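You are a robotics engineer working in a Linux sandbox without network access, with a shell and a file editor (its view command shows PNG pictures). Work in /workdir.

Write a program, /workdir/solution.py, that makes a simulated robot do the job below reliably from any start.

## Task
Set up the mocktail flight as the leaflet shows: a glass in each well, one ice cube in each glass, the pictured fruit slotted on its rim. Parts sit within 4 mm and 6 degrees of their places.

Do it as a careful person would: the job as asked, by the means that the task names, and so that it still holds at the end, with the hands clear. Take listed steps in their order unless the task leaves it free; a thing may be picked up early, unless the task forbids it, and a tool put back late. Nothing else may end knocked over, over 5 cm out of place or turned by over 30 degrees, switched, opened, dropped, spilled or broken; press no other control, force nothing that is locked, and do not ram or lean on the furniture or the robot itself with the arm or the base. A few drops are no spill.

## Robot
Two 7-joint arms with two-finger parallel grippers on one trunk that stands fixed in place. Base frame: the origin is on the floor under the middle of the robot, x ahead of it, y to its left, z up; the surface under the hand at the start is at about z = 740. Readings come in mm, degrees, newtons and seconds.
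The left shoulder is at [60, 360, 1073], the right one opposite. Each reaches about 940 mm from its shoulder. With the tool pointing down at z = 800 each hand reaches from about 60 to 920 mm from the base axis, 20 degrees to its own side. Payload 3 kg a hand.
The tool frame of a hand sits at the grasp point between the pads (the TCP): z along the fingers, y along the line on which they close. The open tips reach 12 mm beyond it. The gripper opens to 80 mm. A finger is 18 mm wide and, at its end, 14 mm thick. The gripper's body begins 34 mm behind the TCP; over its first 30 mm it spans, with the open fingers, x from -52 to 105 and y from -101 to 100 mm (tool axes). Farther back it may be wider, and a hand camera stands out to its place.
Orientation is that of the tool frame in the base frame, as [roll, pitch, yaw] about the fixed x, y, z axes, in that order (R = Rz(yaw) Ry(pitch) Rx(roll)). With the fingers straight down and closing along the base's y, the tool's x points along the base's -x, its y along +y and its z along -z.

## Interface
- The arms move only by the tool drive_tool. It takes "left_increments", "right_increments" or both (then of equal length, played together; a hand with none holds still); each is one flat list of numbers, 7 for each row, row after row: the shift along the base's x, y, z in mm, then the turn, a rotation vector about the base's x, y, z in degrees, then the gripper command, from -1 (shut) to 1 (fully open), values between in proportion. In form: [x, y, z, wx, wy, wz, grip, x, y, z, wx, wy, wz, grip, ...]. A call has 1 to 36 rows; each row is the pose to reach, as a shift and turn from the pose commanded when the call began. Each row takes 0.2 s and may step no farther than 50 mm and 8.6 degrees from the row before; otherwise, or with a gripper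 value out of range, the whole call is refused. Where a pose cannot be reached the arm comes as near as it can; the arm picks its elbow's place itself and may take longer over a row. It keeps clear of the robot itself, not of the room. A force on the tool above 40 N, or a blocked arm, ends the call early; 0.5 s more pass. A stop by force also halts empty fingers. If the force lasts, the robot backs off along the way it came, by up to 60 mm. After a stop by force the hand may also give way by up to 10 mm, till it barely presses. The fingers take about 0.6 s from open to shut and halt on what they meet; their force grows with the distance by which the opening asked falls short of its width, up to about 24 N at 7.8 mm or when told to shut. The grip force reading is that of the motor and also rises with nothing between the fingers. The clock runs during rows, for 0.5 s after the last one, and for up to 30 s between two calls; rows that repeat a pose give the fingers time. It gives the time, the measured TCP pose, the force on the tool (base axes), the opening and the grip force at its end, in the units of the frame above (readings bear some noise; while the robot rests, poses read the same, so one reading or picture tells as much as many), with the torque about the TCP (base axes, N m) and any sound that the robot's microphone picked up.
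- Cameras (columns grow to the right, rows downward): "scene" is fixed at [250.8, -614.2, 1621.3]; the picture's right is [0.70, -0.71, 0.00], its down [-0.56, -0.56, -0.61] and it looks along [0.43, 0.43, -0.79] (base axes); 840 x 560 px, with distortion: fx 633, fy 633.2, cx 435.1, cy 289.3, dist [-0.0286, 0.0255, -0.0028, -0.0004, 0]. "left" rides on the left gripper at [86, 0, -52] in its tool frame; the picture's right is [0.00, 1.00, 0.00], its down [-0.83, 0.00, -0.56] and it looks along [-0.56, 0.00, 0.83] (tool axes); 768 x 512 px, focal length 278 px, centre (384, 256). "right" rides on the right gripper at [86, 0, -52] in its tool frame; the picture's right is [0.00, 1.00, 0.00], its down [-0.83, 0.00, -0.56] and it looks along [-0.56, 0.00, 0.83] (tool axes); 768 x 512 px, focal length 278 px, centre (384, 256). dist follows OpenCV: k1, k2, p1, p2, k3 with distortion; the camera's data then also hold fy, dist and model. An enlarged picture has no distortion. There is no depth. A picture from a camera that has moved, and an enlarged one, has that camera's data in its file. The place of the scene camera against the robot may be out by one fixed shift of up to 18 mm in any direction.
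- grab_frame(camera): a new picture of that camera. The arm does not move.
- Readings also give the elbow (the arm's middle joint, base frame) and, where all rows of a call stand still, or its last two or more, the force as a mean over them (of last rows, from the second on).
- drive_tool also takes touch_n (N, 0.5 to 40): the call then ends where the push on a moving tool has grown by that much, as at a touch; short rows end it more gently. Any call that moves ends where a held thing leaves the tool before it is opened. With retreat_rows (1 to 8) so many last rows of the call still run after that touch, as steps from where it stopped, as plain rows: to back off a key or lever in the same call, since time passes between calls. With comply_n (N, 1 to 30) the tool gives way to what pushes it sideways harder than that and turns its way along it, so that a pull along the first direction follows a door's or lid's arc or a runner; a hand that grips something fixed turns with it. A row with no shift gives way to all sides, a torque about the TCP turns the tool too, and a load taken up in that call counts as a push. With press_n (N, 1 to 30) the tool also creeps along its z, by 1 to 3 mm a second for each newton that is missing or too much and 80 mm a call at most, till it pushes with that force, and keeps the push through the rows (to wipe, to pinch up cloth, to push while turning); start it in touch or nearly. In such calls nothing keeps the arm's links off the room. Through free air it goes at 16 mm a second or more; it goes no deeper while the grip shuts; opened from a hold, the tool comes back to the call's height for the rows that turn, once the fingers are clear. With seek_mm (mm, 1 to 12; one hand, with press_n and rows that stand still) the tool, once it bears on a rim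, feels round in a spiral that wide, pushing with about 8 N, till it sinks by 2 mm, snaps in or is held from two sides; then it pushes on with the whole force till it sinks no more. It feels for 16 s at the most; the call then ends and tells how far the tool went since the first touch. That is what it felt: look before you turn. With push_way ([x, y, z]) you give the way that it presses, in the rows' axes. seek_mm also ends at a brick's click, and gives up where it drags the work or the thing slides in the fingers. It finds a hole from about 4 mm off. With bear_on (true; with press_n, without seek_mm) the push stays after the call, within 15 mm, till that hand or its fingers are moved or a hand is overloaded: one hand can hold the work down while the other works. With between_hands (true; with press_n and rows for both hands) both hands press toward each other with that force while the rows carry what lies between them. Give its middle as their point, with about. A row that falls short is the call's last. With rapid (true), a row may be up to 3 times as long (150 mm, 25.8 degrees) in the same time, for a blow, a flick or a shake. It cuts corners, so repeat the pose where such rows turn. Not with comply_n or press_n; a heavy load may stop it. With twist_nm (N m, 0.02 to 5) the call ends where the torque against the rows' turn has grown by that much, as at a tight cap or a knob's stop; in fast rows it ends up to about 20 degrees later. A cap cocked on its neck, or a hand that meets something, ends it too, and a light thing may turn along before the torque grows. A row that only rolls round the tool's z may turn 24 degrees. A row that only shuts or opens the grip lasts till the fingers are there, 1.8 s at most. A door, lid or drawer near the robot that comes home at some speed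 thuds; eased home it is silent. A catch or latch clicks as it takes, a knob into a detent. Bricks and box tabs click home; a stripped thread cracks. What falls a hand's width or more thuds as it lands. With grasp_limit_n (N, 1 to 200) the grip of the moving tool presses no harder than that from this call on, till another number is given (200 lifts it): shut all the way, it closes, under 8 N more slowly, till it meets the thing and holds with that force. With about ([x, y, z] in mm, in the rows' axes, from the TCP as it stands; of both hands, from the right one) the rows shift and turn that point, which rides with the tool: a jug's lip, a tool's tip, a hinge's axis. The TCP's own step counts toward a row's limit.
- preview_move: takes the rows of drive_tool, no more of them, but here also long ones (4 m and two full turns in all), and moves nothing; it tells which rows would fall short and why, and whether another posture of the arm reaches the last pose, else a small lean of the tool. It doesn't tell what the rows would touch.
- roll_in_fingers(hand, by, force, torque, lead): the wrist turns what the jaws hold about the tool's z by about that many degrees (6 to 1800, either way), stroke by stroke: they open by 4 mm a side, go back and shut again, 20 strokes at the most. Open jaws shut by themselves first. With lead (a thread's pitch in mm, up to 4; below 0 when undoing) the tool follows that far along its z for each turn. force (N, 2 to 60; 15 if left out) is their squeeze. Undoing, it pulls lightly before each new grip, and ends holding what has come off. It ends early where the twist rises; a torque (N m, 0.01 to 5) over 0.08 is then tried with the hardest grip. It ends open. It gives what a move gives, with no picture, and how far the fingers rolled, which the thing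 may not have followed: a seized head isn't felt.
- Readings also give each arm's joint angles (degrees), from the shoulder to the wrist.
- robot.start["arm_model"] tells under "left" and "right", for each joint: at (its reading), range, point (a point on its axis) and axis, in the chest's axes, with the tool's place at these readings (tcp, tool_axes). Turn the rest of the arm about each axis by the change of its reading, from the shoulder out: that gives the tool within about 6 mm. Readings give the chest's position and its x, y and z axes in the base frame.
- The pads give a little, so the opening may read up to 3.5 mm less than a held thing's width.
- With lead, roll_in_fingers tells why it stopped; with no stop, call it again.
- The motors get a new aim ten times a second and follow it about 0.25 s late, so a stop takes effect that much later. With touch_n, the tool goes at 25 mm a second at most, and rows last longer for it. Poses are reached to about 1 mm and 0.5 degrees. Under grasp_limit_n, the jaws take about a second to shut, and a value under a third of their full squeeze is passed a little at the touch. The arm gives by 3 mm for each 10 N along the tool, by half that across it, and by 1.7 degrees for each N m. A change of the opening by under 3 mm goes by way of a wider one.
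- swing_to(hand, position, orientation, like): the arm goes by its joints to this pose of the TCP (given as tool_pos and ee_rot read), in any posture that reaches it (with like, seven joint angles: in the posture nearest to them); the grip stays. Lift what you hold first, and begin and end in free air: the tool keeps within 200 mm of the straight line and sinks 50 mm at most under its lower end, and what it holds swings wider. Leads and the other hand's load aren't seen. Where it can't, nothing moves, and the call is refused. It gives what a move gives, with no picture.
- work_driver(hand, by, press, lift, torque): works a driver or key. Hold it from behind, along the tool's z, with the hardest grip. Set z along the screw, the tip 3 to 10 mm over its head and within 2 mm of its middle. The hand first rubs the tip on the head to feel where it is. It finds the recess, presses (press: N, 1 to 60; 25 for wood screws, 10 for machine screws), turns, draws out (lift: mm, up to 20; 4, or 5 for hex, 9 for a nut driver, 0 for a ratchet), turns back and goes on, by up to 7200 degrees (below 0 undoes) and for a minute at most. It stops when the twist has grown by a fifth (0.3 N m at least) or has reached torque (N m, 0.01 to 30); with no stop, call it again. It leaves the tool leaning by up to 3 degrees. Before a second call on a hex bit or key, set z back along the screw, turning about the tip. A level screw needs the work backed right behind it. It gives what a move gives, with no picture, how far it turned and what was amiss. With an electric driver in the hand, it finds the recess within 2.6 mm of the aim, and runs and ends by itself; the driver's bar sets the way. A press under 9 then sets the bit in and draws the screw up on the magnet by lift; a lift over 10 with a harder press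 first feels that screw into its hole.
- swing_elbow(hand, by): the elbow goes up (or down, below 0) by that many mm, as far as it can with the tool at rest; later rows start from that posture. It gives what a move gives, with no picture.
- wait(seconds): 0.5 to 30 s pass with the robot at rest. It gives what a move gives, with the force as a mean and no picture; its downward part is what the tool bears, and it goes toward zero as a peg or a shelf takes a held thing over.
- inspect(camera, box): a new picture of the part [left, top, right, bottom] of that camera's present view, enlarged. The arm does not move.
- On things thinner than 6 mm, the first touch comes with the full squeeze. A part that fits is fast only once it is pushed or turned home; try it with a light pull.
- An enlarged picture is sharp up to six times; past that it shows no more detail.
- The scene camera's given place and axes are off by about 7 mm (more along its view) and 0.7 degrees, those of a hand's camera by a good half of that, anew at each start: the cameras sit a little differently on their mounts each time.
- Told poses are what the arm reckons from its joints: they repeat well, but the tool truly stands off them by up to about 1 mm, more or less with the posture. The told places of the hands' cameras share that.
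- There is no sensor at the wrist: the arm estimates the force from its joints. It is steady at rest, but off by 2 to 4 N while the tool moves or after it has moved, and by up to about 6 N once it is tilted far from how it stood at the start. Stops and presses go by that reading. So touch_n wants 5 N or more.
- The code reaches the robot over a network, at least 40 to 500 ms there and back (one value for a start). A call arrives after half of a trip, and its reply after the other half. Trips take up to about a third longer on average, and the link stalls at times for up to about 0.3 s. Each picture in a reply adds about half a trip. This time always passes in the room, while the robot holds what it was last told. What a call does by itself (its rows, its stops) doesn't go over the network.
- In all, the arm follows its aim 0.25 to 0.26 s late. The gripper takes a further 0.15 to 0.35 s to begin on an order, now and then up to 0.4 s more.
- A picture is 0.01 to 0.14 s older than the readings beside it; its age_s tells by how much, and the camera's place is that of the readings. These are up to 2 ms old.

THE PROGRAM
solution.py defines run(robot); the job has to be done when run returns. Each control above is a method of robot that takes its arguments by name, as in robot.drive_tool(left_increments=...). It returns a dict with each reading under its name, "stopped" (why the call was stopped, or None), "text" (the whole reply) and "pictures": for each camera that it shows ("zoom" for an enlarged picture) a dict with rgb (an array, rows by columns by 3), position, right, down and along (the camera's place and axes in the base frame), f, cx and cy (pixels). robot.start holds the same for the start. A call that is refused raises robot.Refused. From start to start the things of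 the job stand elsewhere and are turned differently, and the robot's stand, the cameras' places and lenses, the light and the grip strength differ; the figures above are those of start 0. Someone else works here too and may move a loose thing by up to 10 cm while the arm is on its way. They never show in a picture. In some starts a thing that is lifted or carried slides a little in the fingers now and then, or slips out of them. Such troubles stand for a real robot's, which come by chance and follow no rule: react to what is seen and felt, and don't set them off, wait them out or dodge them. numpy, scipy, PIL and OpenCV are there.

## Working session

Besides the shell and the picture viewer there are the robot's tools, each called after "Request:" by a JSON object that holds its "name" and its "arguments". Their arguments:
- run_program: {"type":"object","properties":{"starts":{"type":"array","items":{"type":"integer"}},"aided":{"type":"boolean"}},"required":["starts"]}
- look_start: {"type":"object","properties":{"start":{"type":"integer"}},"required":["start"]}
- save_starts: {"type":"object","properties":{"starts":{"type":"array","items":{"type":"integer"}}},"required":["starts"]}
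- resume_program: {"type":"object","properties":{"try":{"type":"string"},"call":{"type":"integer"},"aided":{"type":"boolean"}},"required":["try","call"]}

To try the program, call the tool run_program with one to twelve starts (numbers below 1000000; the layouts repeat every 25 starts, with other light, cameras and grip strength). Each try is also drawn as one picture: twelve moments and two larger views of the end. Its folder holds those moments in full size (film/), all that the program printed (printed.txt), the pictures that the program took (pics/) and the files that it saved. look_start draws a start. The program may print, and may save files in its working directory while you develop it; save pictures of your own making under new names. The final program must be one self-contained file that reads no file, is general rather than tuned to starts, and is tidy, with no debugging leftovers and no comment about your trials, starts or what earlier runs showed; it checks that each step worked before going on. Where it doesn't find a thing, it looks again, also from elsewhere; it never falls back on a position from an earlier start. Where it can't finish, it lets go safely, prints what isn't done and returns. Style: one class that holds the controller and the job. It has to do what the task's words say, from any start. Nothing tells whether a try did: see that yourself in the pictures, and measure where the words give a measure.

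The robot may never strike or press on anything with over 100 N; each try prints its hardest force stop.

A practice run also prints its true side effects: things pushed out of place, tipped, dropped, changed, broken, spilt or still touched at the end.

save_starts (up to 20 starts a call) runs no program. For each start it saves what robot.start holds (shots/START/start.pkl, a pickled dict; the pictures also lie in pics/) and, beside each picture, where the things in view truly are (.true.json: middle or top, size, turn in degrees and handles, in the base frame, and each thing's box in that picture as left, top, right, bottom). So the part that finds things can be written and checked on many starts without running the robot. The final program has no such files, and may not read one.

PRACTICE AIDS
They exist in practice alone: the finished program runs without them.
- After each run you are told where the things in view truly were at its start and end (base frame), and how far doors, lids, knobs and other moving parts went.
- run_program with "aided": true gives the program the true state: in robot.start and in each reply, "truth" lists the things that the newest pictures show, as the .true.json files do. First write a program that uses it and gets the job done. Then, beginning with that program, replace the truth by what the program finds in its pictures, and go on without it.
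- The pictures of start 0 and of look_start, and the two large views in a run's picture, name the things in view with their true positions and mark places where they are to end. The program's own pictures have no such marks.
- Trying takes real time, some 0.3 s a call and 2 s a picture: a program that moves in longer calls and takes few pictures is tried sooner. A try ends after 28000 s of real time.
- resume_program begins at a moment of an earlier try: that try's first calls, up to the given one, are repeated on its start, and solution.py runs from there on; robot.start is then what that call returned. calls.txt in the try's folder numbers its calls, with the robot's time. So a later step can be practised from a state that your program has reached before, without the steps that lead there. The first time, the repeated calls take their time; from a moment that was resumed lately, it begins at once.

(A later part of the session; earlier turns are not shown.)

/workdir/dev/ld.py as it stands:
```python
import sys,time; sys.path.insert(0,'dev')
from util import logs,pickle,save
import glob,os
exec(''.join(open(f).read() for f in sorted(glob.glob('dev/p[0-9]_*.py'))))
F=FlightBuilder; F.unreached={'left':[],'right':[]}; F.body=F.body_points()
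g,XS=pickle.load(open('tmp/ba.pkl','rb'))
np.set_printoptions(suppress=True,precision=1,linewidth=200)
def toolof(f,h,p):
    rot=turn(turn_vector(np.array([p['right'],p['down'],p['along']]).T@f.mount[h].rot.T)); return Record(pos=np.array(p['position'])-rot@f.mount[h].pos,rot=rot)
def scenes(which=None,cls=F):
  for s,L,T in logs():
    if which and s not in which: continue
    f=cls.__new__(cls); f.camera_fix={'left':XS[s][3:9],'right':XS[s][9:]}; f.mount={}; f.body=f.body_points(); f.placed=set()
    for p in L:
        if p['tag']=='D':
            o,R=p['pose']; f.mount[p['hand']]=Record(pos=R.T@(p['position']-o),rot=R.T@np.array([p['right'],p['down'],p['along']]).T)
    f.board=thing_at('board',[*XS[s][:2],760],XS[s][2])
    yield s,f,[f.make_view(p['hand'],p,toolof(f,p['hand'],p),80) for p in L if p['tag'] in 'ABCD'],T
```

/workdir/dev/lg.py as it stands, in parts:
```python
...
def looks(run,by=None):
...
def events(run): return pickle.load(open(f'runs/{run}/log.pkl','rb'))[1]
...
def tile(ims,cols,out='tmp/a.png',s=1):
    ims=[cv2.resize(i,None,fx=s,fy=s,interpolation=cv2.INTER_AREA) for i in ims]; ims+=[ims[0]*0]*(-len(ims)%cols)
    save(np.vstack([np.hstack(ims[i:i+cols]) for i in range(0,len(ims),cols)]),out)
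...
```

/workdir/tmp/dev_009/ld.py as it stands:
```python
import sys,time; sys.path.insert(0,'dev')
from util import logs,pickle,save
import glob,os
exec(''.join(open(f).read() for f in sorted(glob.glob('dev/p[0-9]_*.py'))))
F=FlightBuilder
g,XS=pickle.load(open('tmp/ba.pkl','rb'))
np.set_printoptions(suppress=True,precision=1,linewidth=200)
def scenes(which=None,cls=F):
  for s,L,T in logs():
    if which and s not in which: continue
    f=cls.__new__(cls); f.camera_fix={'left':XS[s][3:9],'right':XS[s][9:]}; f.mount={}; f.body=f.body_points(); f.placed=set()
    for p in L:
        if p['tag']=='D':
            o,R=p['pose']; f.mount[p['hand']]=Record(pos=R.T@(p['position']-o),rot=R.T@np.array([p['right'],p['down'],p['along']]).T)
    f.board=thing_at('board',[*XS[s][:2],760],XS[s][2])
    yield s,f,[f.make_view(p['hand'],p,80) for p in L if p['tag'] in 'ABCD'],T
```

Request:
{"name": "run_program", "arguments": {"starts": [150,151,152,153,154,155,156,157,158,159,160,161]}}

```text
start 150: the program ran to its end; ended at 846 s after 492 calls; force stops 0; side effects: none; picture: runs/033_start150/film.png
truly, at the start (base frame, mm): flight board middle [838.0, -40.0, 750.0], turned 82.0 degrees; tasting glass middle [663.0, 301.0, 777.0], turned -66.0 degrees; small ice cube middle [894.0, -488.0, 750.0], turned 145.0 degrees; lime wheel middle [688.0, -123.0, 785.0], turned -94.0 degrees; tasting glass middle [674.0, 108.0, 777.0], turned 98.0 degrees; small ice cube middle [831.0, -488.0, 750.0], turned 46.0 degrees; watermelon wedge middle [616.0, -119.0, 782.0], turned -94.0 degrees; tasting glass middle [570.0, 438.0, 777.0], turned -34.0 degrees; small ice cube middle [544.0, -202.0, 750.0], turned 111.0 degrees; lemon wheel middle [677.0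, -293.0, 785.0], turned -94.0 degrees; tasting glass middle [670.0, 210.0, 777.0], turned 64.0 degrees; small ice cube middle [642.0, -416.0, 754.0], turned 94.0 degrees; kiwi slice middle [611.0, -203.0, 785.0], turned -94.0 degrees; tasting glass middle [621.0, 5.0, 777.0], turned -15.0 degrees; small ice cube middle [622.0, -561.0, 750.0], turned -29.0 degrees; orange wheel middle [606.0, -288.0, 785.0], turned -94.0 degrees
truly, at the end (base frame, mm): flight board middle [838.0, -40.0, 750.0], turned 82.0 degrees; tasting glass middle [829.0, 44.0, 789.0], turned -84.0 degrees; small ice cube middle [843.0, 130.0, 773.0], turned 171.0 degrees; tasting glass middle [793.0, -218.0, 789.0], turned 67.0 degrees; watermelon wedge middle [809.0, -108.0, 821.0], turned -98.0 degrees; tasting glass middle [853.0, 218.0, 789.0], turned -82.0 degrees; small ice cube middle [854.0, 217.0, 773.0], turned 82.0 degrees; lemon wheel middle [822.0, -21.0, 824.0], turned -99.0 degrees; tasting glass middle [805.0, -131.0, 789.0], turned 34.0 degrees; kiwi slice middle [833.0, 68.0, 824.0], turned -98.0 degrees; tasting glass middle [818.0, -44.0, 789.0], turned -34.0 degrees; orange wheel middle [847.0, 154.0, 824.0], turned -98.0 degrees; tasting glass middle [842.0, 130.0, 789.0], turned -103.0 degrees; pineapple wedge middle [857.0, 241.0, 821.0], turned -98.0 degrees; ice plate middle [650.0, -455.0, 746.0], turned 0.0 degrees; garnish holder middle [647.0, -206.0, 764.0], turned -94.0 degrees
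The flight is set up.

start 151: the program ran to its end; ended at 1105 s after 595 calls; force stops 0; side effects: none; picture: runs/033_start151/film.png
truly, at the start (base frame, mm): flight board middle [848.0, 88.0, 750.0], turned -99.0 degrees; tasting glass middle [548.0, 75.0, 777.0], turned 140.0 degrees; small ice cube middle [783.0, -520.0, 750.0], turned -63.0 degrees; lime wheel middle [672.0, -155.0, 785.0], turned -88.0 degrees; tasting glass middle [632.0, 0.0, 777.0], turned -87.0 degrees; small ice cube middle [544.0, -261.0, 750.0], turned -115.0 degrees; watermelon wedge middle [600.0, -157.0, 782.0], turned -88.0 degrees; tasting glass middle [594.0, 441.0, 777.0], turned -81.0 degrees; small ice cube middle [629.0, -587.0, 750.0], turned -98.0 degrees; lemon wheel middle [679.0, -325.0, 785.0], turned -88.0 degrees; tasting glass middle [690.0, 148.0, 777.0], turned 42.0 degrees; small ice cube middle [746.0, -366.0, 750.0], turned 139.0 degrees; kiwi slice middle [604.0, -242.0, 785.0], turned -88.0 degrees; tasting glass middle [684.0, 258.0, 777.0], turned -161.0 degrees; small ice cube middle [749.0, -314.0, 750.0], turned 45.0 degrees; orange wheel middle [607.0, -327.0, 785.0], turned -88.0 degrees
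truly, at the end (base frame, mm): flight board middle [848.0, 88.0, 750.0], turned -99.0 degrees; tasting glass middle [825.0, -169.0, 789.0], turned -105.0 degrees; tasting glass middle [868.0, 92.0, 789.0], turned -112.0 degrees; tasting glass middle [840.0, -82.0, 789.0], turned 24.0 degrees; small ice cube middle [840.0, -82.0, 773.0], turned 171.0 degrees; small ice cube middle [827.0, -171.0, 773.0], turned 82.0 degrees; orange wheel middle [838.0, -106.0, 824.0], turned -99.0 degrees; pineapple wedge middle [822.0, -192.0, 821.0], turned -99.0 degrees; ice plate middle [650.0, -455.0, 746.0], turned 0.0 degrees; garnish holder middle [640.0, -241.0, 764.0], turned -88.0 degrees
glass for well 6: the glass is not where it was
glass for well 4: the glass slipped out of the fingers
The flight is set up.

start 152: the program ran to its end; ended at 908 s after 497 calls; force stops 0; side effects: none; picture: runs/033_start152/film.png
truly, at the start (base frame, mm): flight board middle [809.0, 46.0, 750.0], turned -92.0 degrees; tasting glass middle [679.0, 63.0, 777.0], turned -172.0 degrees; small ice cube middle [859.0, -440.0, 750.0], turned 107.0 degrees; lime wheel middle [663.0, -45.0, 785.0], turned -95.0 degrees; tasting glass middle [608.0, 163.0, 777.0], turned 14.0 degrees; small ice cube middle [582.0, -488.0, 750.0], turned 92.0 degrees; watermelon wedge middle [591.0, -39.0, 782.0], turned -95.0 degrees; tasting glass middle [563.0, 359.0, 777.0], turned 108.0 degrees; small ice cube middle [690.0, -530.0, 750.0], turned 58.0 degrees; lemon wheel middle [650.0, -215.0, 785.0], turned -95.0 degrees; tasting glass middle [826.0, 470.0, 777.0], turned -162.0 degrees; small ice cube middle [582.0, -398.0, 754.0], turned 49.0 degrees; kiwi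 slice middle [585.0, -124.0, 785.0], turned -95.0 degrees; tasting glass middle [590.0, 250.0, 777.0], turned -156.0 degrees; small ice cube middle [528.0, -302.0, 750.0], turned 109.0 degrees; orange wheel middle [578.0, -209.0, 785.0], turned -95.0 degrees
truly, at the end (base frame, mm): flight board middle [809.0, 46.0, 750.0], turned -92.0 degrees; tasting glass middle [822.0, -124.0, 789.0], turned 170.0 degrees; small ice cube middle [822.0, -123.0, 773.0], turned 178.0 degrees; lime wheel middle [836.0, 205.0, 824.0], turned -92.0 degrees; tasting glass middle [819.0, -211.0, 789.0], turned -7.0 degrees; small ice cube middle [828.0, 52.0, 773.0], turned -92.0 degrees; watermelon wedge middle [832.0, 117.0, 821.0], turned -92.0 degrees; tasting glass middle [832.0, 141.0, 789.0], turned 40.0 degrees; small ice cube middle [831.0, 140.0, 773.0], turned -92.0 degrees; lemon wheel middle [827.0, 28.0, 824.0], turned -92.0 degrees; tasting glass middle [835.0, 228.0, 789.0], turned 179.0 degrees; small ice cube middle [819.0, -208.0, 773.0], turned -2.0 degrees; kiwi slice middle [826.0, -61.0, 824.0], turned -92.0 degrees; tasting glass middle [826.0, -37.0, 789.0], turned 174.0 degrees; small ice cube middle [836.0, 229.0, 773.0], turned 88.0 degrees; orange wheel middle [823.0, -148.0, 824.0], turned -90.0 degrees
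The flight is set up.

start 153: the program ran to its end; ended at 1261 s after 611 calls; force stops 0; side effects: none; picture: runs/033_start153/film.png
truly, at the start (base frame, mm): flight board middle [870.0, 143.0, 750.0], turned -83.0 degrees; tasting glass middle [722.0, 409.0, 777.0], turned -91.0 degrees; small ice cube middle [636.0, 69.0, 750.0], turned -92.0 degrees; lime wheel middle [721.0, -5.0, 785.0], turned -90.0 degrees; tasting glass middle [636.0, 403.0, 777.0], turned -72.0 degrees; small ice cube middle [587.0, -373.0, 750.0], turned 19.0 degrees; watermelon wedge middle [649.0, -5.0, 782.0], turned -90.0 degrees; tasting glass middle [614.0, 138.0, 777.0], turned -8.0 degrees; small ice cube middle [593.0, -160.0, 750.0], turned -11.0 degrees; lemon wheel middle [721.0, -175.0, 785.0], turned -90.0 degrees; tasting glass middle [701.0, 313.0, 777.0], turned -18.0 degrees; small ice cube middle [803.0, -234.0, 750.0], turned 66.0 degrees; kiwi slice middle [649.0, -90.0, 785.0], turned -90.0 degrees; tasting glass middle [709.0, 101.0, 777.0], turned 43.0 degrees; small ice cube middle [912.0, -258.0, 750.0], turned -11.0 degrees; orange wheel middle [649.0, -175.0, 785.0], turned -90.0 degrees
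truly, at the end (base frame, mm): flight board middle [840.0, 144.0, 750.0], turned -81.0 degrees; tasting glass middle [857.0, 154.0, 789.0], turned -109.0 degrees; lime wheel middle [835.0, 304.0, 824.0], turned -82.0 degrees; tasting glass middle [872.0, 66.0, 789.0], turned -109.0 degrees; small ice cube middle [869.0, 64.0, 773.0], turned 98.0 degrees; watermelon wedge middle [848.0, 218.0, 821.0], turned -82.0 degrees; tasting glass middle [897.0, -108.0, 789.0], turned -8.0 degrees; small ice cube middle [831.0, 328.0, 773.0], turned 9.0 degrees; lemon wheel middle [862.0, 130.0, 824.0], turned -78.0 degrees; tasting glass middle [844.0, 242.0, 789.0], turned -24.0 degrees; small ice cube middle [897.0, -108.0, 773.0], turned 99.0 degrees; kiwi slice middle [876.0, 42.0, 824.0], turned -81.0 degrees; tasting glass middle [884.0, -21.0, 789.0], turned 43.0 degrees; orange wheel middle [889.0, -44.0, 824.0], turned -79.0 degrees; tasting glass middle [832.0, 328.0, 789.0], turned 135.0 degrees; small ice cube middle [883.0, -19.0, 773.0], turned 102.0 degrees
cube for well 4: the cube slipped out of the fingers
The flight is set up.

start 154: the program ran to its end; ended at 941 s after 480 calls; force stops 0; side effects: none; picture: runs/033_start154/film.png
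truly, at the start (base frame, mm): flight board middle [866.0, -115.0, 750.0], turned 85.0 degrees; tasting glass middle [662.0, 18.0, 777.0], turned 157.0 degrees; small ice cube middle [618.0, -524.0, 750.0], turned -163.0 degrees; lime wheel middle [700.0, -92.0, 785.0], turned -91.0 degrees; tasting glass middle [697.0, 442.0, 777.0], turned -136.0 degrees; small ice cube middle [559.0, -191.0, 750.0], turned 6.0 degrees; watermelon wedge middle [628.0, -90.0, 782.0], turned -91.0 degrees; tasting glass middle [734.0, 271.0, 777.0], turned 91.0 degrees; small ice cube middle [631.0, -450.0, 754.0], turned -105.0 degrees; lemon wheel middle [695.0, -262.0, 785.0], turned -91.0 degrees; tasting glass middle [579.0, 17.0, 777.0], turned 30.0 degrees; small ice cube middle [596.0, -359.0, 754.0], turned 20.0 degrees; kiwi slice middle [626.0, -175.0, 785.0], turned -91.0 degrees; tasting glass middle [623.0, 337.0, 777.0], turned -160.0 degrees; small ice cube middle [854.0, -545.0, 750.0], turned -24.0 degrees; orange wheel middle [624.0, -260.0, 785.0], turned -91.0 degrees
truly, at the end (base frame, mm): flight board middle [866.0, -115.0, 750.0], turned 85.0 degrees; tasting glass middle [829.0, -293.0, 789.0], turned 127.0 degrees; lime wheel middle [833.0, -270.0, 824.0], turned -96.0 degrees; tasting glass middle [871.0, 143.0, 789.0], turned -160.0 degrees; small ice cube middle [871.0, 143.0, 773.0], turned -6.0 degrees; watermelon wedge middle [839.0, -184.0, 821.0], turned -95.0 degrees; tasting glass middle [854.0, -32.0, 789.0], turned 74.0 degrees; lemon wheel middle [849.0, -95.0, 824.0], turned -94.0 degrees; tasting glass middle [845.0, -119.0, 789.0], turned 6.0 degrees; tasting glass middle [862.0, 56.0, 789.0], turned -166.0 degrees; small ice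 cube middle [862.0, 56.0, 773.0], turned -5.0 degrees; orange wheel middle [867.0, 80.0, 824.0], turned -96.0 degrees; tasting glass middle [837.0, -208.0, 789.0], turned 47.0 degrees; pineapple wedge middle [874.0, 167.0, 821.0], turned -95.0 degrees; ice plate middle [665.0, -408.0, 746.0], turned -3.0 degrees; garnish holder middle [662.0, -176.0, 764.0], turned -91.0 degrees
glass for well 4: the glass is not where it was
The flight is set up.

start 155: the program ran to its end; ended at 1078 s after 627 calls; force stops 0; side effects: none; picture: runs/033_start155/film.png
truly, at the start (base frame, mm): flight board middle [800.0, -13.0, 750.0], turned -90.0 degrees; tasting glass middle [756.0, 378.0, 777.0], turned -64.0 degrees; small ice cube middle [569.0, -509.0, 750.0], turned -53.0 degrees; lime wheel middle [692.0, -124.0, 785.0], turned -91.0 degrees; tasting glass middle [647.0, 391.0, 777.0], turned -66.0 degrees; small ice cube middle [599.0, -579.0, 750.0], turned -62.0 degrees; watermelon wedge middle [620.0, -122.0, 782.0], turned -91.0 degrees; tasting glass middle [641.0, 475.0, 777.0], turned -174.0 degrees; small ice cube middle [793.0, -430.0, 750.0], turned -137.0 degrees; lemon wheel middle [689.0, -294.0, 785.0], turned -91.0 degrees; tasting glass middle [592.0, 216.0, 777.0], turned -37.0 degrees; small ice cube middle [547.0, -353.0, 750.0], turned 132.0 degrees; kiwi slice middle [618.0, -207.0, 785.0], turned -91.0 degrees; tasting glass middle [663.0, -40.0, 777.0], turned 175.0 degrees; small ice cube middle [934.0, -395.0, 750.0], turned 156.0 degrees; orange wheel middle [617.0, -292.0, 785.0], turned -91.0 degrees
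truly, at the end (base frame, mm): flight board middle [800.0, -13.0, 750.0], turned -90.0 degrees; tasting glass middle [818.0, -6.0, 789.0], turned -94.0 degrees; lime wheel middle [819.0, 147.0, 824.0], turned -90.0 degrees; tasting glass middle [819.0, 171.0, 789.0], turned -84.0 degrees; watermelon wedge middle [818.0, 59.0, 821.0], turned -90.0 degrees; tasting glass middle [818.0, 83.0, 789.0], turned 115.0 degrees; lemon wheel middle [821.0, -30.0, 824.0], turned -88.0 degrees; tasting glass middle [820.0, -94.0, 789.0], turned -39.0 degrees; small ice cube middle [819.0, -270.0, 773.0], turned 179.0 degrees; kiwi slice middle [820.0, -118.0, 824.0], turned -89.0 degrees; tasting glass middle [819.0, -271.0, 789.0], turned 145.0 degrees; small ice cube middle [818.0, -183.0, 773.0], turned 180.0 degrees; orange wheel middle [820.0, -207.0, 824.0], turned -90.0 degrees; tasting glass middle [818.0, -183.0, 789.0], turned 67.0 degrees; pineapple wedge middle [820.0, -295.0, 821.0], turned -90.0 degrees; ice plate middle [658.0, -413.0, 746.0], turned -3.0 degrees
cube for well 5: it does not go down into its place
The flight is set up.

start 156: the program ran to its end; ended at 1014 s after 507 calls; force stops 0; side effects: none; picture: runs/033_start156/film.png
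truly, at the start (base frame, mm): flight board middle [838.0, -46.0, 750.0], turned 91.0 degrees; tasting glass middle [671.0, 319.0, 777.0], turned -100.0 degrees; small ice cube middle [551.0, -138.0, 750.0], turned 32.0 degrees; lime wheel middle [683.0, -106.0, 785.0], turned -89.0 degrees; tasting glass middle [788.0, 334.0, 777.0], turned -139.0 degrees; small ice cube middle [641.0, -468.0, 754.0], turned 41.0 degrees; watermelon wedge middle [611.0, -107.0, 782.0], turned -89.0 degrees; tasting glass middle [573.0, 231.0, 777.0], turned 19.0 degrees; small ice cube middle [745.0, -280.0, 750.0], turned -173.0 degrees; lemon wheel middle [687.0, -276.0, 785.0], turned -89.0 degrees; tasting glass middle [659.0, 78.0, 777.0], turned -27.0 degrees; small ice cube middle [574.0, -397.0, 754.0], turned -34.0 degrees; kiwi slice middle [613.0, -192.0, 785.0], turned -89.0 degrees; tasting glass middle [704.0, -10.0, 777.0], turned -51.0 degrees; small ice cube middle [582.0, -521.0, 750.0], turned -133.0 degrees; orange wheel middle [615.0, -277.0, 785.0], turned -89.0 degrees
truly, at the end (base frame, mm): flight board middle [838.0, -46.0, 750.0], turned 91.0 degrees; tasting glass middle [817.0, 37.0, 789.0], turned -117.0 degrees; small ice cube middle [815.0, 124.0, 773.0], turned 1.0 degrees; lime wheel middle [824.0, -207.0, 824.0], turned -89.0 degrees; tasting glass middle [814.0, 124.0, 789.0], turned -151.0 degrees; watermelon wedge middle [821.0, -117.0, 821.0], turned -88.0 degrees; tasting glass middle [818.0, -53.0, 789.0], turned -12.0 degrees; lemon wheel middle [819.0, -29.0, 824.0], turned -89.0 degrees; tasting glass middle [823.0, -230.0, 789.0], turned -44.0 degrees; kiwi slice middle [817.0, 61.0, 824.0], turned -89.0 degrees; tasting glass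 middle [821.0, -141.0, 789.0], turned -80.0 degrees; orange wheel middle [815.0, 148.0, 824.0], turned -89.0 degrees; tasting glass middle [813.0, 212.0, 789.0], turned 74.0 degrees; small ice cube middle [813.0, 212.0, 773.0], turned 1.0 degrees; pineapple wedge middle [813.0, 236.0, 821.0], turned -89.0 degrees; ice plate middle [653.0, -423.0, 746.0], turned 13.0 degrees
glass for well 2: the glass is not where it was
The flight is set up.

start 157: the program ran to its end; ended at 1013 s after 534 calls; force stops 0; side effects: none; picture: runs/033_start157/film.png
truly, at the start (base frame, mm): flight board middle [863.0, 9.0, 750.0], turned -97.0 degrees; tasting glass middle [677.0, 229.0, 777.0], turned 89.0 degrees; small ice cube middle [816.0, -440.0, 750.0], turned 94.0 degrees; lime wheel middle [677.0, -68.0, 785.0], turned -104.0 degrees; tasting glass middle [586.0, 387.0, 777.0], turned 44.0 degrees; small ice cube middle [557.0, -479.0, 750.0], turned -130.0 degrees; watermelon wedge middle [607.0, -50.0, 782.0], turned -104.0 degrees; tasting glass middle [870.0, 402.0, 777.0], turned 125.0 degrees; small ice cube middle [631.0, -479.0, 750.0], turned -44.0 degrees; lemon wheel middle [636.0, -233.0, 785.0], turned -104.0 degrees; tasting glass middle [732.0, 379.0, 777.0], turned 51.0 degrees; small ice cube middle [680.0, -396.0, 754.0], turned 40.0 degrees; kiwi slice middle [586.0, -133.0, 785.0], turned -104.0 degrees; tasting glass middle [617.0, 102.0, 777.0], turned -9.0 degrees; small ice cube middle [772.0, -367.0, 750.0], turned -50.0 degrees; orange wheel middle [566.0, -215.0, 785.0], turned -104.0 degrees
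truly, at the end (base frame, mm): flight board middle [850.0, 8.0, 750.0], turned -98.0 degrees; tasting glass middle [857.0, -77.0, 789.0], turned 70.0 degrees; lime wheel middle [893.0, 162.0, 824.0], turned -97.0 degrees; tasting glass middle [895.0, 186.0, 789.0], turned 14.0 degrees; watermelon wedge middle [880.0, 75.0, 821.0], turned -98.0 degrees; tasting glass middle [883.0, 98.0, 789.0], turned 113.0 degrees; lemon wheel middle [867.0, -12.0, 824.0], turned -98.0 degrees; tasting glass middle [871.0, 12.0, 789.0], turned 3.0 degrees; small ice cube middle [831.0, -250.0, 773.0], turned 82.0 degrees; kiwi slice middle [854.0, -101.0, 824.0], turned -98.0 degrees; tasting glass middle [831.0, -250.0, 789.0], turned -38.0 degrees; orange wheel middle [843.0, -187.0, 824.0], turned -98.0 degrees; tasting glass middle [845.0, -163.0, 789.0], turned 44.0 degrees; small ice cube middle [844.0, -163.0, 773.0], turned 82.0 degrees; pineapple wedge middle [828.0, -274.0, 821.0], turned -98.0 degrees; ice plate middle [641.0, -369.0, 746.0], turned 10.0 degrees
The flight is set up.

start 158: the program ran to its end; ended at 1820 s after 754 calls; force stops 1, the hardest at 45 N; side effects: none; picture: runs/033_start158/film.png
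truly, at the start (base frame, mm): flight board middle [841.0, -23.0, 750.0], turned 101.0 degrees; tasting glass middle [663.0, 33.0, 777.0], turned -113.0 degrees; small ice cube middle [540.0, -462.0, 750.0], turned 20.0 degrees; lime wheel middle [660.0, -188.0, 785.0], turned -94.0 degrees; tasting glass middle [560.0, 181.0, 777.0], turned 177.0 degrees; small ice cube middle [796.0, -414.0, 750.0], turned -143.0 degrees; watermelon wedge middle [589.0, -183.0, 782.0], turned -94.0 degrees; tasting glass middle [665.0, 274.0, 777.0], turned 10.0 degrees; small ice cube middle [679.0, -544.0, 754.0], turned 53.0 degrees; lemon wheel middle [650.0, -357.0, 785.0], turned -94.0 degrees; tasting glass middle [601.0, -67.0, 777.0], turned 96.0 degrees; small ice cube middle [778.0, -501.0, 750.0], turned -42.0 degrees; kiwi slice middle [583.0, -268.0, 785.0], turned -94.0 degrees; tasting glass middle [663.0, 137.0, 777.0], turned 155.0 degrees; small ice cube middle [523.0, -308.0, 750.0], turned 92.0 degrees; orange wheel middle [578.0, -353.0, 785.0], turned -94.0 degrees
truly, at the end (base frame, mm): flight board middle [841.0, -23.0, 750.0], turned 101.0 degrees; tasting glass middle [857.0, -206.0, 789.0], turned -137.0 degrees; lime wheel middle [854.0, -182.0, 824.0], turned -79.0 degrees; tasting glass middle [771.0, 226.0, 789.0], turned 166.0 degrees; watermelon wedge middle [835.0, -96.0, 821.0], turned -79.0 degrees; tasting glass middle [805.0, 54.0, 789.0], turned 32.0 degrees; small ice cube middle [840.0, -119.0, 773.0], turned 101.0 degrees; lemon wheel middle [800.0, 6.0, 779.0], turned 99.0 degrees; tasting glass middle [823.0, -33.0, 789.0], turned 90.0 degrees; small ice cube middle [824.0, -33.0, 773.0], turned 11.0 degrees; kiwi slice middle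 [583.0, -268.0, 785.0], turned -94.0 degrees; tasting glass middle [840.0, -119.0, 789.0], turned 131.0 degrees; orange wheel middle [578.0, -353.0, 785.0], turned -94.0 degrees; tasting glass middle [788.0, 140.0, 789.0], turned -161.0 degrees; pineapple wedge middle [655.0, -272.0, 782.0], turned -94.0 degrees; mocktail flight leaflet middle [1090.0, -141.0, 873.0], turned -92.0 degrees
lemon for well 3: the lemon slipped out of the fingers
lemon for well 3: the fingers missed the lemon
lemon for well 3: no hand has room and reach for it
lemon for well 3: the fingers missed the lemon
lemon for well 3: the fingers missed the lemon
lemon for well 3: the fingers missed the lemon
lemon for well 3: no hand has room and reach for it
lemon for well 3: the fingers missed the lemon
lemon for well 3: the left hand did not get there (stopped in row 29 (left hand): the force on the tool passed its limit at 45 N (the readings are from after the stop); the commanded pose is now the measured one)
lemon for well 3: the fingers missed the lemon
^
  File "solution.py", line 1967, in build
    self.serve_all(self.order_of(step))
    ~~~~~~~~~~~~~~^^^^^^^^^^^^^^^^^^^^^
  File "solution.py", line 1955, in serve_all
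    self.attempt(f"{kind} for well {index + 1}", self.serve, kind, index)
    ~~~~~~~~~~~~^^^^^^^^^^^^^^^^^^^^^^^^^^^^^^^^^^^^^^^^^^^^^^^^^^^^^^^^^
  File "solution.py", line 1837, in attempt
    self.recover()
    ~~~~~~~~~~~~^^
  File "solution.py", line 2090, in recover
    if s.troubles > s.CAP: raise KeyError("too many troubles")
                           ^^^^^^^^^^^^^^^^^^^^^^^^^^^^^^^^^^^
KeyError: 'too many troubles'

start 159: the program ran to its end; ended at 1114 s after 543 calls; force stops 0; side effects: none; picture: runs/033_start159/film.png
truly, at the start (base frame, mm): flight board middle [847.0, 96.0, 750.0], turned -81.0 degrees; tasting glass middle [593.0, 166.0, 777.0], turned 73.0 degrees; small ice cube middle [866.0, -518.0, 750.0], turned 142.0 degrees; lime wheel middle [681.0, -119.0, 785.0], turned -92.0 degrees; tasting glass middle [699.0, 267.0, 777.0], turned 5.0 degrees; small ice cube middle [644.0, -538.0, 750.0], turned 44.0 degrees; watermelon wedge middle [609.0, -116.0, 782.0], turned -92.0 degrees; tasting glass middle [654.0, 346.0, 777.0], turned 174.0 degrees; small ice cube middle [540.0, -532.0, 750.0], turned 135.0 degrees; lemon wheel middle [674.0, -289.0, 785.0], turned -92.0 degrees; tasting glass middle [578.0, 77.0, 777.0], turned -93.0 degrees; small ice cube middle [844.0, -336.0, 750.0], turned -2.0 degrees; kiwi slice middle [605.0, -201.0, 785.0], turned -92.0 degrees; tasting glass middle [650.0, -7.0, 777.0], turned -167.0 degrees; small ice cube middle [592.0, -537.0, 750.0], turned -54.0 degrees; orange wheel middle [602.0, -286.0, 785.0], turned -92.0 degrees
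truly, at the end (base frame, mm): flight board middle [832.0, 96.0, 750.0], turned -80.0 degrees; tasting glass middle [820.0, 280.0, 789.0], turned 85.0 degrees; lime wheel middle [826.0, 257.0, 824.0], turned -79.0 degrees; tasting glass middle [850.0, 107.0, 789.0], turned -1.0 degrees; watermelon wedge middle [839.0, 171.0, 821.0], turned -80.0 degrees; tasting glass middle [864.0, 20.0, 789.0], turned 126.0 degrees; lemon wheel middle [856.0, 83.0, 824.0], turned -80.0 degrees; tasting glass middle [894.0, -154.0, 789.0], turned -93.0 degrees; small ice cube middle [880.0, -68.0, 773.0], turned 10.0 degrees; kiwi slice middle [869.0, -3.0, 824.0], turned -78.0 degrees; tasting glass middle [880.0, -68.0, 789.0], turned -162.0 degrees; orange wheel middle [886.0, -91.0, 824.0], turned -80.0 degrees; tasting glass middle [835.0, 194.0, 789.0], turned -168.0 degrees; small ice cube middle [893.0, -153.0, 773.0], turned -81.0 degrees; pineapple wedge middle [899.0, -178.0, 821.0], turned -80.0 degrees; ice plate middle [650.0, -405.0, 746.0], turned 0.0 degrees
The flight is set up.

start 160: the program ran to its end; ended at 1238 s after 637 calls; force stops 1, the hardest at 40 N; side effects: none; picture: runs/033_start160/film.png
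truly, at the start (base frame, mm): flight board middle [894.0, 150.0, 750.0], turned -89.0 degrees; tasting glass middle [665.0, 420.0, 777.0], turned -11.0 degrees; small ice cube middle [667.0, 58.0, 750.0], turned 132.0 degrees; lime wheel middle [721.0, -5.0, 785.0], turned -90.0 degrees; tasting glass middle [763.0, 204.0, 777.0], turned -66.0 degrees; small ice cube middle [594.0, -106.0, 750.0], turned 104.0 degrees; watermelon wedge middle [649.0, -5.0, 782.0], turned -90.0 degrees; tasting glass middle [772.0, 635.0, 777.0], turned -155.0 degrees; small ice cube middle [820.0, -361.0, 750.0], turned 38.0 degrees; lemon wheel middle [721.0, -175.0, 785.0], turned -90.0 degrees; tasting glass middle [749.0, 116.0, 777.0], turned 27.0 degrees; small ice cube middle [652.0, -432.0, 750.0], turned 4.0 degrees; kiwi slice middle [649.0, -90.0, 785.0], turned -90.0 degrees; tasting glass middle [660.0, 122.0, 777.0], turned -85.0 degrees; small ice cube middle [583.0, -322.0, 750.0], turned 169.0 degrees; orange wheel middle [649.0, -175.0, 785.0], turned -90.0 degrees
truly, at the end (base frame, mm): flight board middle [854.0, 152.0, 750.0], turned -88.0 degrees; tasting glass middle [867.0, 335.0, 789.0], turned -17.0 degrees; small ice cube middle [879.0, -17.0, 773.0], turned -178.0 degrees; lime wheel middle [870.0, 311.0, 824.0], turned -87.0 degrees; tasting glass middle [869.0, 248.0, 789.0], turned -60.0 degrees; small ice cube middle [869.0, 336.0, 773.0], turned 92.0 degrees; watermelon wedge middle [870.0, 224.0, 821.0], turned -87.0 degrees; tasting glass middle [872.0, 159.0, 789.0], turned 169.0 degrees; lemon wheel middle [875.0, 135.0, 824.0], turned -88.0 degrees; tasting glass middle [878.0, -17.0, 789.0], turned 21.0 degrees; kiwi slice middle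 [877.0, 47.0, 824.0], turned -88.0 degrees; tasting glass middle [881.0, -106.0, 789.0], turned -79.0 degrees; orange wheel middle [880.0, -41.0, 824.0], turned -87.0 degrees; tasting glass middle [876.0, 71.0, 789.0], turned 179.0 degrees; small ice cube middle [882.0, -105.0, 773.0], turned 92.0 degrees; pineapple wedge middle [883.0, -130.0, 821.0], turned -88.0 degrees
cube for well 5: the left hand did not get there (stopped in row 4 (left hand): the force on the tool passed its limit at 40 N (the readings are from after the stop); the commanded pose is now the measured one)
The flight is set up.

start 161: the program ran to its end; ended at 2059 s after 855 calls; force stops 0; side effects: none; picture: runs/033_start161/film.png
truly, at the start (base frame, mm): flight board middle [840.0, -9.0, 750.0], turned -82.0 degrees; tasting glass middle [556.0, 66.0, 777.0], turned 40.0 degrees; small ice cube middle [813.0, -369.0, 750.0], turned -104.0 degrees; lime wheel middle [640.0, -155.0, 785.0], turned -81.0 degrees; tasting glass middle [605.0, -42.0, 777.0], turned -166.0 degrees; small ice cube middle [528.0, -506.0, 750.0], turned -20.0 degrees; watermelon wedge middle [569.0, -167.0, 782.0], turned -81.0 degrees; tasting glass middle [667.0, 231.0, 777.0], turned -72.0 degrees; small ice cube middle [602.0, -413.0, 754.0], turned -100.0 degrees; lemon wheel middle [668.0, -323.0, 785.0], turned -81.0 degrees; tasting glass middle [579.0, 273.0, 777.0], turned 119.0 degrees; small ice cube middle [650.0, -452.0, 754.0], turned -72.0 degrees; kiwi slice middle [583.0, -251.0, 785.0], turned -81.0 degrees; tasting glass middle [669.0, 105.0, 777.0], turned -111.0 degrees; small ice cube middle [694.0, -595.0, 750.0], turned 159.0 degrees; orange wheel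 middle [597.0, -335.0, 785.0], turned -81.0 degrees
truly, at the end (base frame, mm): flight board middle [840.0, -9.0, 750.0], turned -82.0 degrees; tasting glass middle [882.0, -175.0, 789.0], turned -1.0 degrees; tasting glass middle [870.0, -87.0, 789.0], turned -158.0 degrees; small ice cube middle [882.0, -174.0, 773.0], turned -172.0 degrees; small ice cube middle [895.0, -261.0, 773.0], turned 8.0 degrees; lemon wheel middle [862.0, -22.0, 824.0], turned -82.0 degrees; tasting glass middle [832.0, 175.0, 789.0], turned 87.0 degrees; kiwi slice middle [886.0, -104.0, 824.0], turned -45.0 degrees; tasting glass middle [894.0, -261.0, 789.0], turned -141.0 degrees; orange wheel middle [887.0, -198.0, 824.0], turned -82.0 degrees; tasting glass middle [858.0, 1.0, 789.0], turned 27.0 degrees; pineapple wedge middle [899.0, -284.0, 821.0], turned -81.0 degrees; garnish holder middle [618.0, -245.0, 764.0], turned -81.0 degrees; mocktail flight leaflet middle [1057.0, -28.0, 873.0], turned -89.0 degrees; ice plate middle [650.0, -455.0, 746.0], turned 0.0 degrees
kiwi for well 4: the kiwi slipped out of the fingers
kiwi for well 4: the kiwi is not where it was
kiwi for well 4: the fingers missed the kiwi
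kiwi for well 4: no hand has room and reach for it
kiwi for well 4: the fingers missed the kiwi
kiwi for well 4: no hand has room and reach for it
kiwi for well 4: no hand has room and reach for it
kiwi for well 4: the kiwi is not where it was
kiwi for well 4: the kiwi is not where it was
kiwi for well 4: the kiwi is not where it was
Traceback (most recent call last):
  File "solution.py", line 2100, in run
    f.build()
    ~~~~~~~^^
  File "solution.py", line 1970, in build
    self.attempt(f"last look at well {index + 1}", self.serve, kind, index)
    ~~~~~~~~~~~~^^^^^^^^^^^^^^^^^^^^^^^^^^^^^^^^^^^^^^^^^^^^^^^^^^^^^^^^^^^
  File "solution.py", line 1837, in attempt
    self.recover()
    ~~~~~~~~~~~~^^
  File "solution.py", line 2090, in recover
    if s.troubles > s.CAP: raise KeyError("too many troubles")
                           ^^^^^^^^^^^^^^^^^^^^^^^^^^^^^^^^^^^
KeyError: 'too many troubles'
```

```bash
cd /workdir; F='s/  */ /g; s/the force on the tool passed.*//'; grep -A60 "PICK_UP lemon" runs/033_start158/dbg.txt | grep -v "check_board\|place_shown\|SURVEY\|note_strays" | sed "$F" | cut -c1-165 | head -24; echo; grep -A70 "PICK_UP kiwi" runs/033_start161/dbg.txt | grep -v "check_board\|place_shown\|SURVEY" | sed "$F" | cut -c1-165 | head -26
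```

```text
363 t685 PICK_UP lemon [ 649. -357. 788.] right h-3 t18 rise5 c0.7
 365 spot lemon q0.98 s1.00 [ 649.5 -356.8 788.2] y-3.7 l0.0 moved[ 0.7 -0. 0.2]
 w48.2 q[ -7. 32. 3. 127. -28. 4. -152.]
 !371 right [818.4, -9.6, 872.6] w46.1 stopped in row 25 (right hand): the held thing left the tool; the commanded pose is now the measured one []
** lemon for well 3: the lemon slipped out of the fingers
 399 inspect_place lemon q0.59 s1.00 [823.4 -5.8 824.4] y27.4 l0.0 moved[ 5. 4.7 -3.6]
407 STRAY examine lemon 4 q0.70 [815.7 -44.8 835.8] lean26 foot-166 nz0.43
407 STRAY move right h-89 t-24 r0 z853 w8 c3.6 -> [ 649. -357. 788.] h-94 t-30 lean1 cost5.2
** lemon for well 3: the fingers missed the lemon
 441 inspect_place lemon q0.61 s1.00 [823.5 -6.1 826.6] y27.4 l0.0 moved[ 4.9 4.3 -1.2]
449 STRAY examine lemon 4 q0.91 [799.5 6.4 779.6] lean90 foot-171 nz0.79
** lemon for well 3: no hand has room and reach for it
 476 inspect_place lemon q0.61 s1.00 [823.5 -5.7 824.5] y27.3 l0.0 moved[ 5. 4.5 -3.5]
484 STRAY examine lemon 4 q0.71 [816.5 -37.9 836.2] lean149 foot-39 nz0.42
484 STRAY move right h-88 t-24 r0 z850 w8 c4.4 -> [636. 1. 762.] h-81 t-24 lean151 cost11.8
** lemon for well 3: the fingers missed the lemon
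 518 inspect_place lemon q0.63 s1.00 [823.3 -5.9 825.6] y27.4 l0.0 moved[ 4.8 4.5 -2.6]
526 STRAY examine lemon 4 q0.71 [816. -44.4 836.3] lean29 foot-146 nz0.42
526 STRAY move right h-88 t-30 r0 z854 w8 c3.7 -> [635. 1. 768.] h-43 t-30 lean23 cost11.8
** lemon for well 3: the fingers missed the lemon
558 t1220 PICK_UP lime [ 660. -188. 788.] right h-3 t29 rise5 c0.1
 561 spot lime q0.93 s1.00 [ 660.2 -187.3 787.8] y-3.7 l0.0 moved[ 0.1 0.3 -0.2]
 w45.0 q[ 38. 40. -26. 123. -33. -8. -121.]
 568 load_shown lime q0.96 s0.76 [ 851.4 -182.7 866. ] y11.3 l0.6 moved[-0.8 -0.2 -1.1]

491 t1031 PICK_UP kiwi [ 583. -251. 788.] right h9 t29 rise5 c1.3
 493 spot kiwi q0.98 s1.00 [ 582.2 -250.8 787.1] y9.4 l0.0 moved[-0.7 -0.1 -0.9]
 w42.7 q[ 35. 34. -29. 140. -34. -25. -140.]
 500 load_shown kiwi q0.97 s0.72 [ 874.4 -111.1 867.5] y8.2 l0.6 moved[0.6 0.1 0.2]
 500 load_shown kiwi q0.97 s0.74 [ 874.3 -111.1 867.3] y8.2 l0.4 moved[0.5 0.1 0. ]
 !505 right [872.5, -112.1, 844.1] w19.8 stopped in row 2 (right hand): the held thing left the tool; the commanded pose is now the measured one []
** kiwi for well 4: the kiwi slipped out of the fingers
531 STRAY note_strays kiwi 10 q0.73 [ 885.7 -104.2 823.6] lean1 foot-45 nz0.00
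 534 inspect_place kiwi q0.73 s1.00 [ 872.3 -109. 829.2] y12.9 l0.0 moved[-1.2 1.8 1.4]
540 STRAY examine kiwi 3
** kiwi for well 4: the kiwi is not where it was
564 STRAY note_strays kiwi 10 q0.55 [897.6 -97.6 777.1] lean24 foot118 nz0.13
 567 inspect_place kiwi q0.80 s1.00 [ 872.2 -108.9 827.5] y13.0 l0.0 moved[-1.3 1.9 0.2]
573 STRAY examine kiwi 3 q0.61 [ 853.9 -201.4 833.7] lean131 foot79 nz-0.01
573 STRAY move right h-12 t12 r0 z842 w44 c1.9 -> [637. 14. 760.] h49 t36 lean127 cost6.8
** kiwi for well 4: the fingers missed the kiwi
604 STRAY note_strays kiwi 10 q0.73 [ 886. -104.5 823.4] lean1 foot139 nz-0.00
 607 inspect_place kiwi q0.77 s1.00 [ 872.2 -108.8 828.5] y13.6 l0.0 moved[-1.3 1.8 1.1]
613 STRAY examine kiwi 3 q0.55 [897.9 4.9 817.7] lean145 foot-83 nz0.41
** kiwi for well 4: no hand has room and reach for it
637 STRAY note_strays kiwi 10 q0.58 [ 916.1 -172.3 758.9] lean9 foot161 nz-0.02
 640 inspect_place kiwi q0.75 s1.00 [ 872.3 -109.1 828.5] y13.2 l0.0 moved[-1.3 1.8 0.7]
646 STRAY examine kiwi 3 q0.56 [ 820. -298.2 766.7] lean113 foot-70 nz0.43
646 STRAY move right h8 t30 r0 z773 w44 c3.5 -> [633. 17. 760.] h35 t30 lean113 cost9.1
** kiwi for well 4: the fingers missed the kiwi
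677 STRAY note_strays kiwi 10 q0.60 [ 911. -185.3 765.9] lean108 foot119 nz0.79
```

```bash
cd /workdir; grep "note_strays" runs/033_start158/dbg.txt | cut -c1-100 | head -5; cat > tmp/k.py <<'E'
exec(open('dev/lg.py').read())
ims=[v.picture['rgb'] for f,v in looks('033_start158',[405,447])]+[v.picture['rgb'] for f,v in looks('033_start161',[534,538])]
tile(ims,2,s=.62)
for n,h,o,r in events('033_start161'):
    if 499<=n<=508: print(n,h,o,r[h+'_tool_pos'],r[h+'_grip_width'],r[h+'_contact_force'],(r['stopped'] or '')[:60])
E
python3 tmp/k.py
```

```text
397 STRAY note_strays lemon 10 q0.90 [799.2   6.3 779.2] lean90 foot-171 nz0.79
439 STRAY note_strays lemon 10 q0.69 [804.9  13.3 766. ] lean45 foot148 nz0.47
474 STRAY note_strays lemon 10 q0.86 [799.2   6.9 778.7] lean89 foot-171 nz0.82
516 STRAY note_strays lemon 10 q0.90 [799.3   6.6 778.9] lean89 foot-169 nz0.80
558 STRAY note_strays lemon 10 q0.70 [797.9   9.2 768.6] lean90 foot29 nz0.98
499 right {} [873.1, -111.3, 872.4] 42.9 [0.7, 1.0, 0.9] 
501 right {} [872.2, -111.4, 855.5] 42.9 [-0.3, 0.2, 0.9] 
502 right {} [872.7, -112.5, 852.0] 42.9 [-0.4, 0.9, 1.1] 
503 right {} [872.2, -111.5, 849.7] 42.6 [0.3, -0.6, 0.8] 
504 right {} [872.3, -111.6, 848.1] 40.5 [-0.1, 0.8, 1.3] 
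505 right {'touch_n': 6} [872.5, -112.1, 844.1] 19.8 [-0.1, 1.2, 1.9] stopped in row 2 (right hand): the held thing left the tool;
506 right {} [872.3, -112.0, 844.3] 0.0 [0.1, 0.2, 1.3] 
508 right {} [872.2, -111.9, 844.3] 8.0 [0.4, -0.1, 0.8] 
```

View /workdir/tmp/a.png

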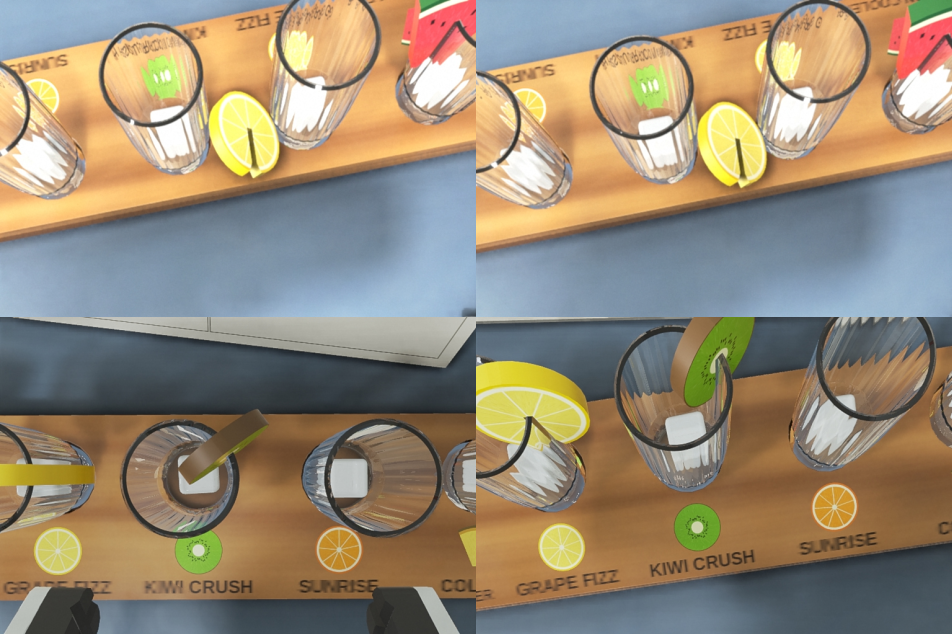

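```bash
cd /workdir; F='s/  */ /g; s/the force on the tool passed.*//'; grep -B9 -A0 "^\*\* cube" runs/033_start160/dbg.txt | grep -v "check_board\|SURVEY\|note_strays" | sed "$F" | cut -c1-165; echo; grep -B22 -A0 "^\*\* cube" runs/033_start155/dbg.txt | grep -v "check_board\|SURVEY\|note_strays" | sed "$F" | cut -c1-165; cat > tmp/k.py <<'E'
exec(open('dev/lg.py').read())
E=events('033_start160'); k=[i for i,e in enumerate(E) if 'passed its limit' in (e[3]['stopped'] or '')][0]
for n,h,o,r in E[k-3:k+2]: print(n,h,o,r[h+'_tool_pos'],r[h+'_ee_rot'],r[h+'_grip_width'],r[h+'_contact_force'],np.round(r[h+'_joint angles']),r[h+'_elbow'])
E
python3 tmp/k.py
```

```text
 377 inspect_place cube q0.66 s1.00 [875.5 69.5 778. ] y2.1 l90.0 moved[-0.8 -1.5 4.3]
 377 place_shown glass q0.95 s1.00 [876.2 71.2 827.9] y1.9 l0.0 moved[-0. 0.2 0.2]
 377 SITS cube 3 d[-0.8 -1.7 0.8] a-0.4 q1.00
377 SLIDE [666. 58. 750.] to [659. 71. 750.] left h-40 t29 c0.1
 379 spot cube q1.00 s1.00 [667.3 57.8 752.1] y-137.6 l0.0 moved[ 0.9 -0.3 2.1]
 379 spot cube q0.78 s1.00 [667.9 58.3 751.6] y-137.4 l90.0 moved[1.6 0.3 1.6]
 !380 left [666.3, 57.6, 806.0] w48.0 stopped in row 4 (left hand): 
** cube for well 5: the left hand did not get there (stopped in row 4 (left hand): 

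 340 load_shown glass q0.98 s0.78 [ 818.4 -183.6 871.8] y0.0 l1.0 moved[-0.2 -0.2 -0.3]
 340 load_shown glass q0.98 s0.78 [ 818.4 -183.4 871.7] y0.0 l0.0 moved[-0.2 -0. -0.4]
 341 spot cube q0.99 s1.00 [ 814. -183.7 818. ] y-82.4 l0.0 moved[-4.5 -0.2 0.3]
 341 spot cube q0.80 s1.00 [ 816. -183.5 824.5] y-82.0 l90.0 moved[-2.4 -0.1 6.9]
 343 spot cube q1.00 s1.00 [ 814.7 -183.5 818.3] y7.7 l0.0 moved[-3.6 -0.1 0.2]
 343 spot cube q1.00 s1.00 [ 815.9 -183.4 823. ] y7.6 l90.0 moved[-2.4 0. 4.8]
 345 spot cube q1.00 s1.00 [ 816.5 -183.8 817.7] y7.5 l0.0 moved[-1.7 0. 0.2]
 345 spot cube q1.00 s1.00 [ 817.6 -183.7 822.4] y7.3 l90.0 moved[-0.6 0.1 4.9]
 347 spot cube q1.00 s1.00 [ 817.3 -183.9 818.3] y7.5 l0.0 moved[-0.5 0.1 0. ]
 347 spot cube q1.00 s1.00 [ 818.3 -183.7 823.3] y7.3 l90.0 moved[0.6 0.2 5. ]
 349 load_shown glass q0.97 s0.78 [ 818.2 -182.4 848.6] y-0.1 l1.5 moved[ 0. -0.2 0.2]
 349 load_shown glass q0.98 s0.78 [ 818.2 -182.2 848.5] y-0.1 l0.1 moved[0.1 0.1 0.1]
 357 load_shown glass q0.98 s0.78 [ 817.4 -188.4 848.1] y0.4 l1.5 moved[-0.1 -0.2 0.3]
 357 load_shown glass q0.97 s0.78 [ 817.5 -188.2 848. ] y0.4 l0.2 moved[ 0. -0. 0.1]
 365 load_shown glass q0.98 s0.75 [ 817.7 -187.5 848.6] y-0.1 l1.5 moved[-0.2 -0.1 0.5]
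 365 load_shown glass q0.98 s0.78 [ 817.7 -187.4 848.3] y-0.1 l0.1 moved[-0.2 -0. 0.2]
** cube for well 5: it does not go down into its place
375 left {} [876.5, 71.7, 856.0] [-179.8, -37.9, 1.6] 60.2 [-0.3, 0.0, 1.4] [  10.   65.   15.   59.  -55.   28. -123.] [370.9, 280.0, 1132.2]
376 left {'grasp_limit_n': 200} [833.5, 69.5, 861.9] [179.8, -33.9, 1.9] 80.0 [0.1, 0.4, 2.0] [   9.   56.   16.   74.  -55.   27. -119.] [359.9, 289.8, 1182.0]
378 left {'grasp_limit_n': 200} [666.1, 57.7, 856.3] [179.9, -29.1, -39.7] 48.0 [0.7, 1.2, 3.3] [ -12.   42.   35.  112.  -59.   10. -154.] [326.8, 370.9, 1261.0]
380 left {} [666.3, 57.6, 806.0] [179.8, -29.2, -39.7] 48.0 [0.6, 1.6, 3.2] [  -6.   47.   27.  108.  -64.    5. -148.] [344.1, 352.9, 1233.9]
382 right {} [679.6, -464.8, 970.1] [180.0, -18.1, -18.5] 30.8 [-3.3, 0.3, 0.3] [  47.   25.  -57.  121.   34.   31. -193.] [231.2, -280.1, 1338.8]
```

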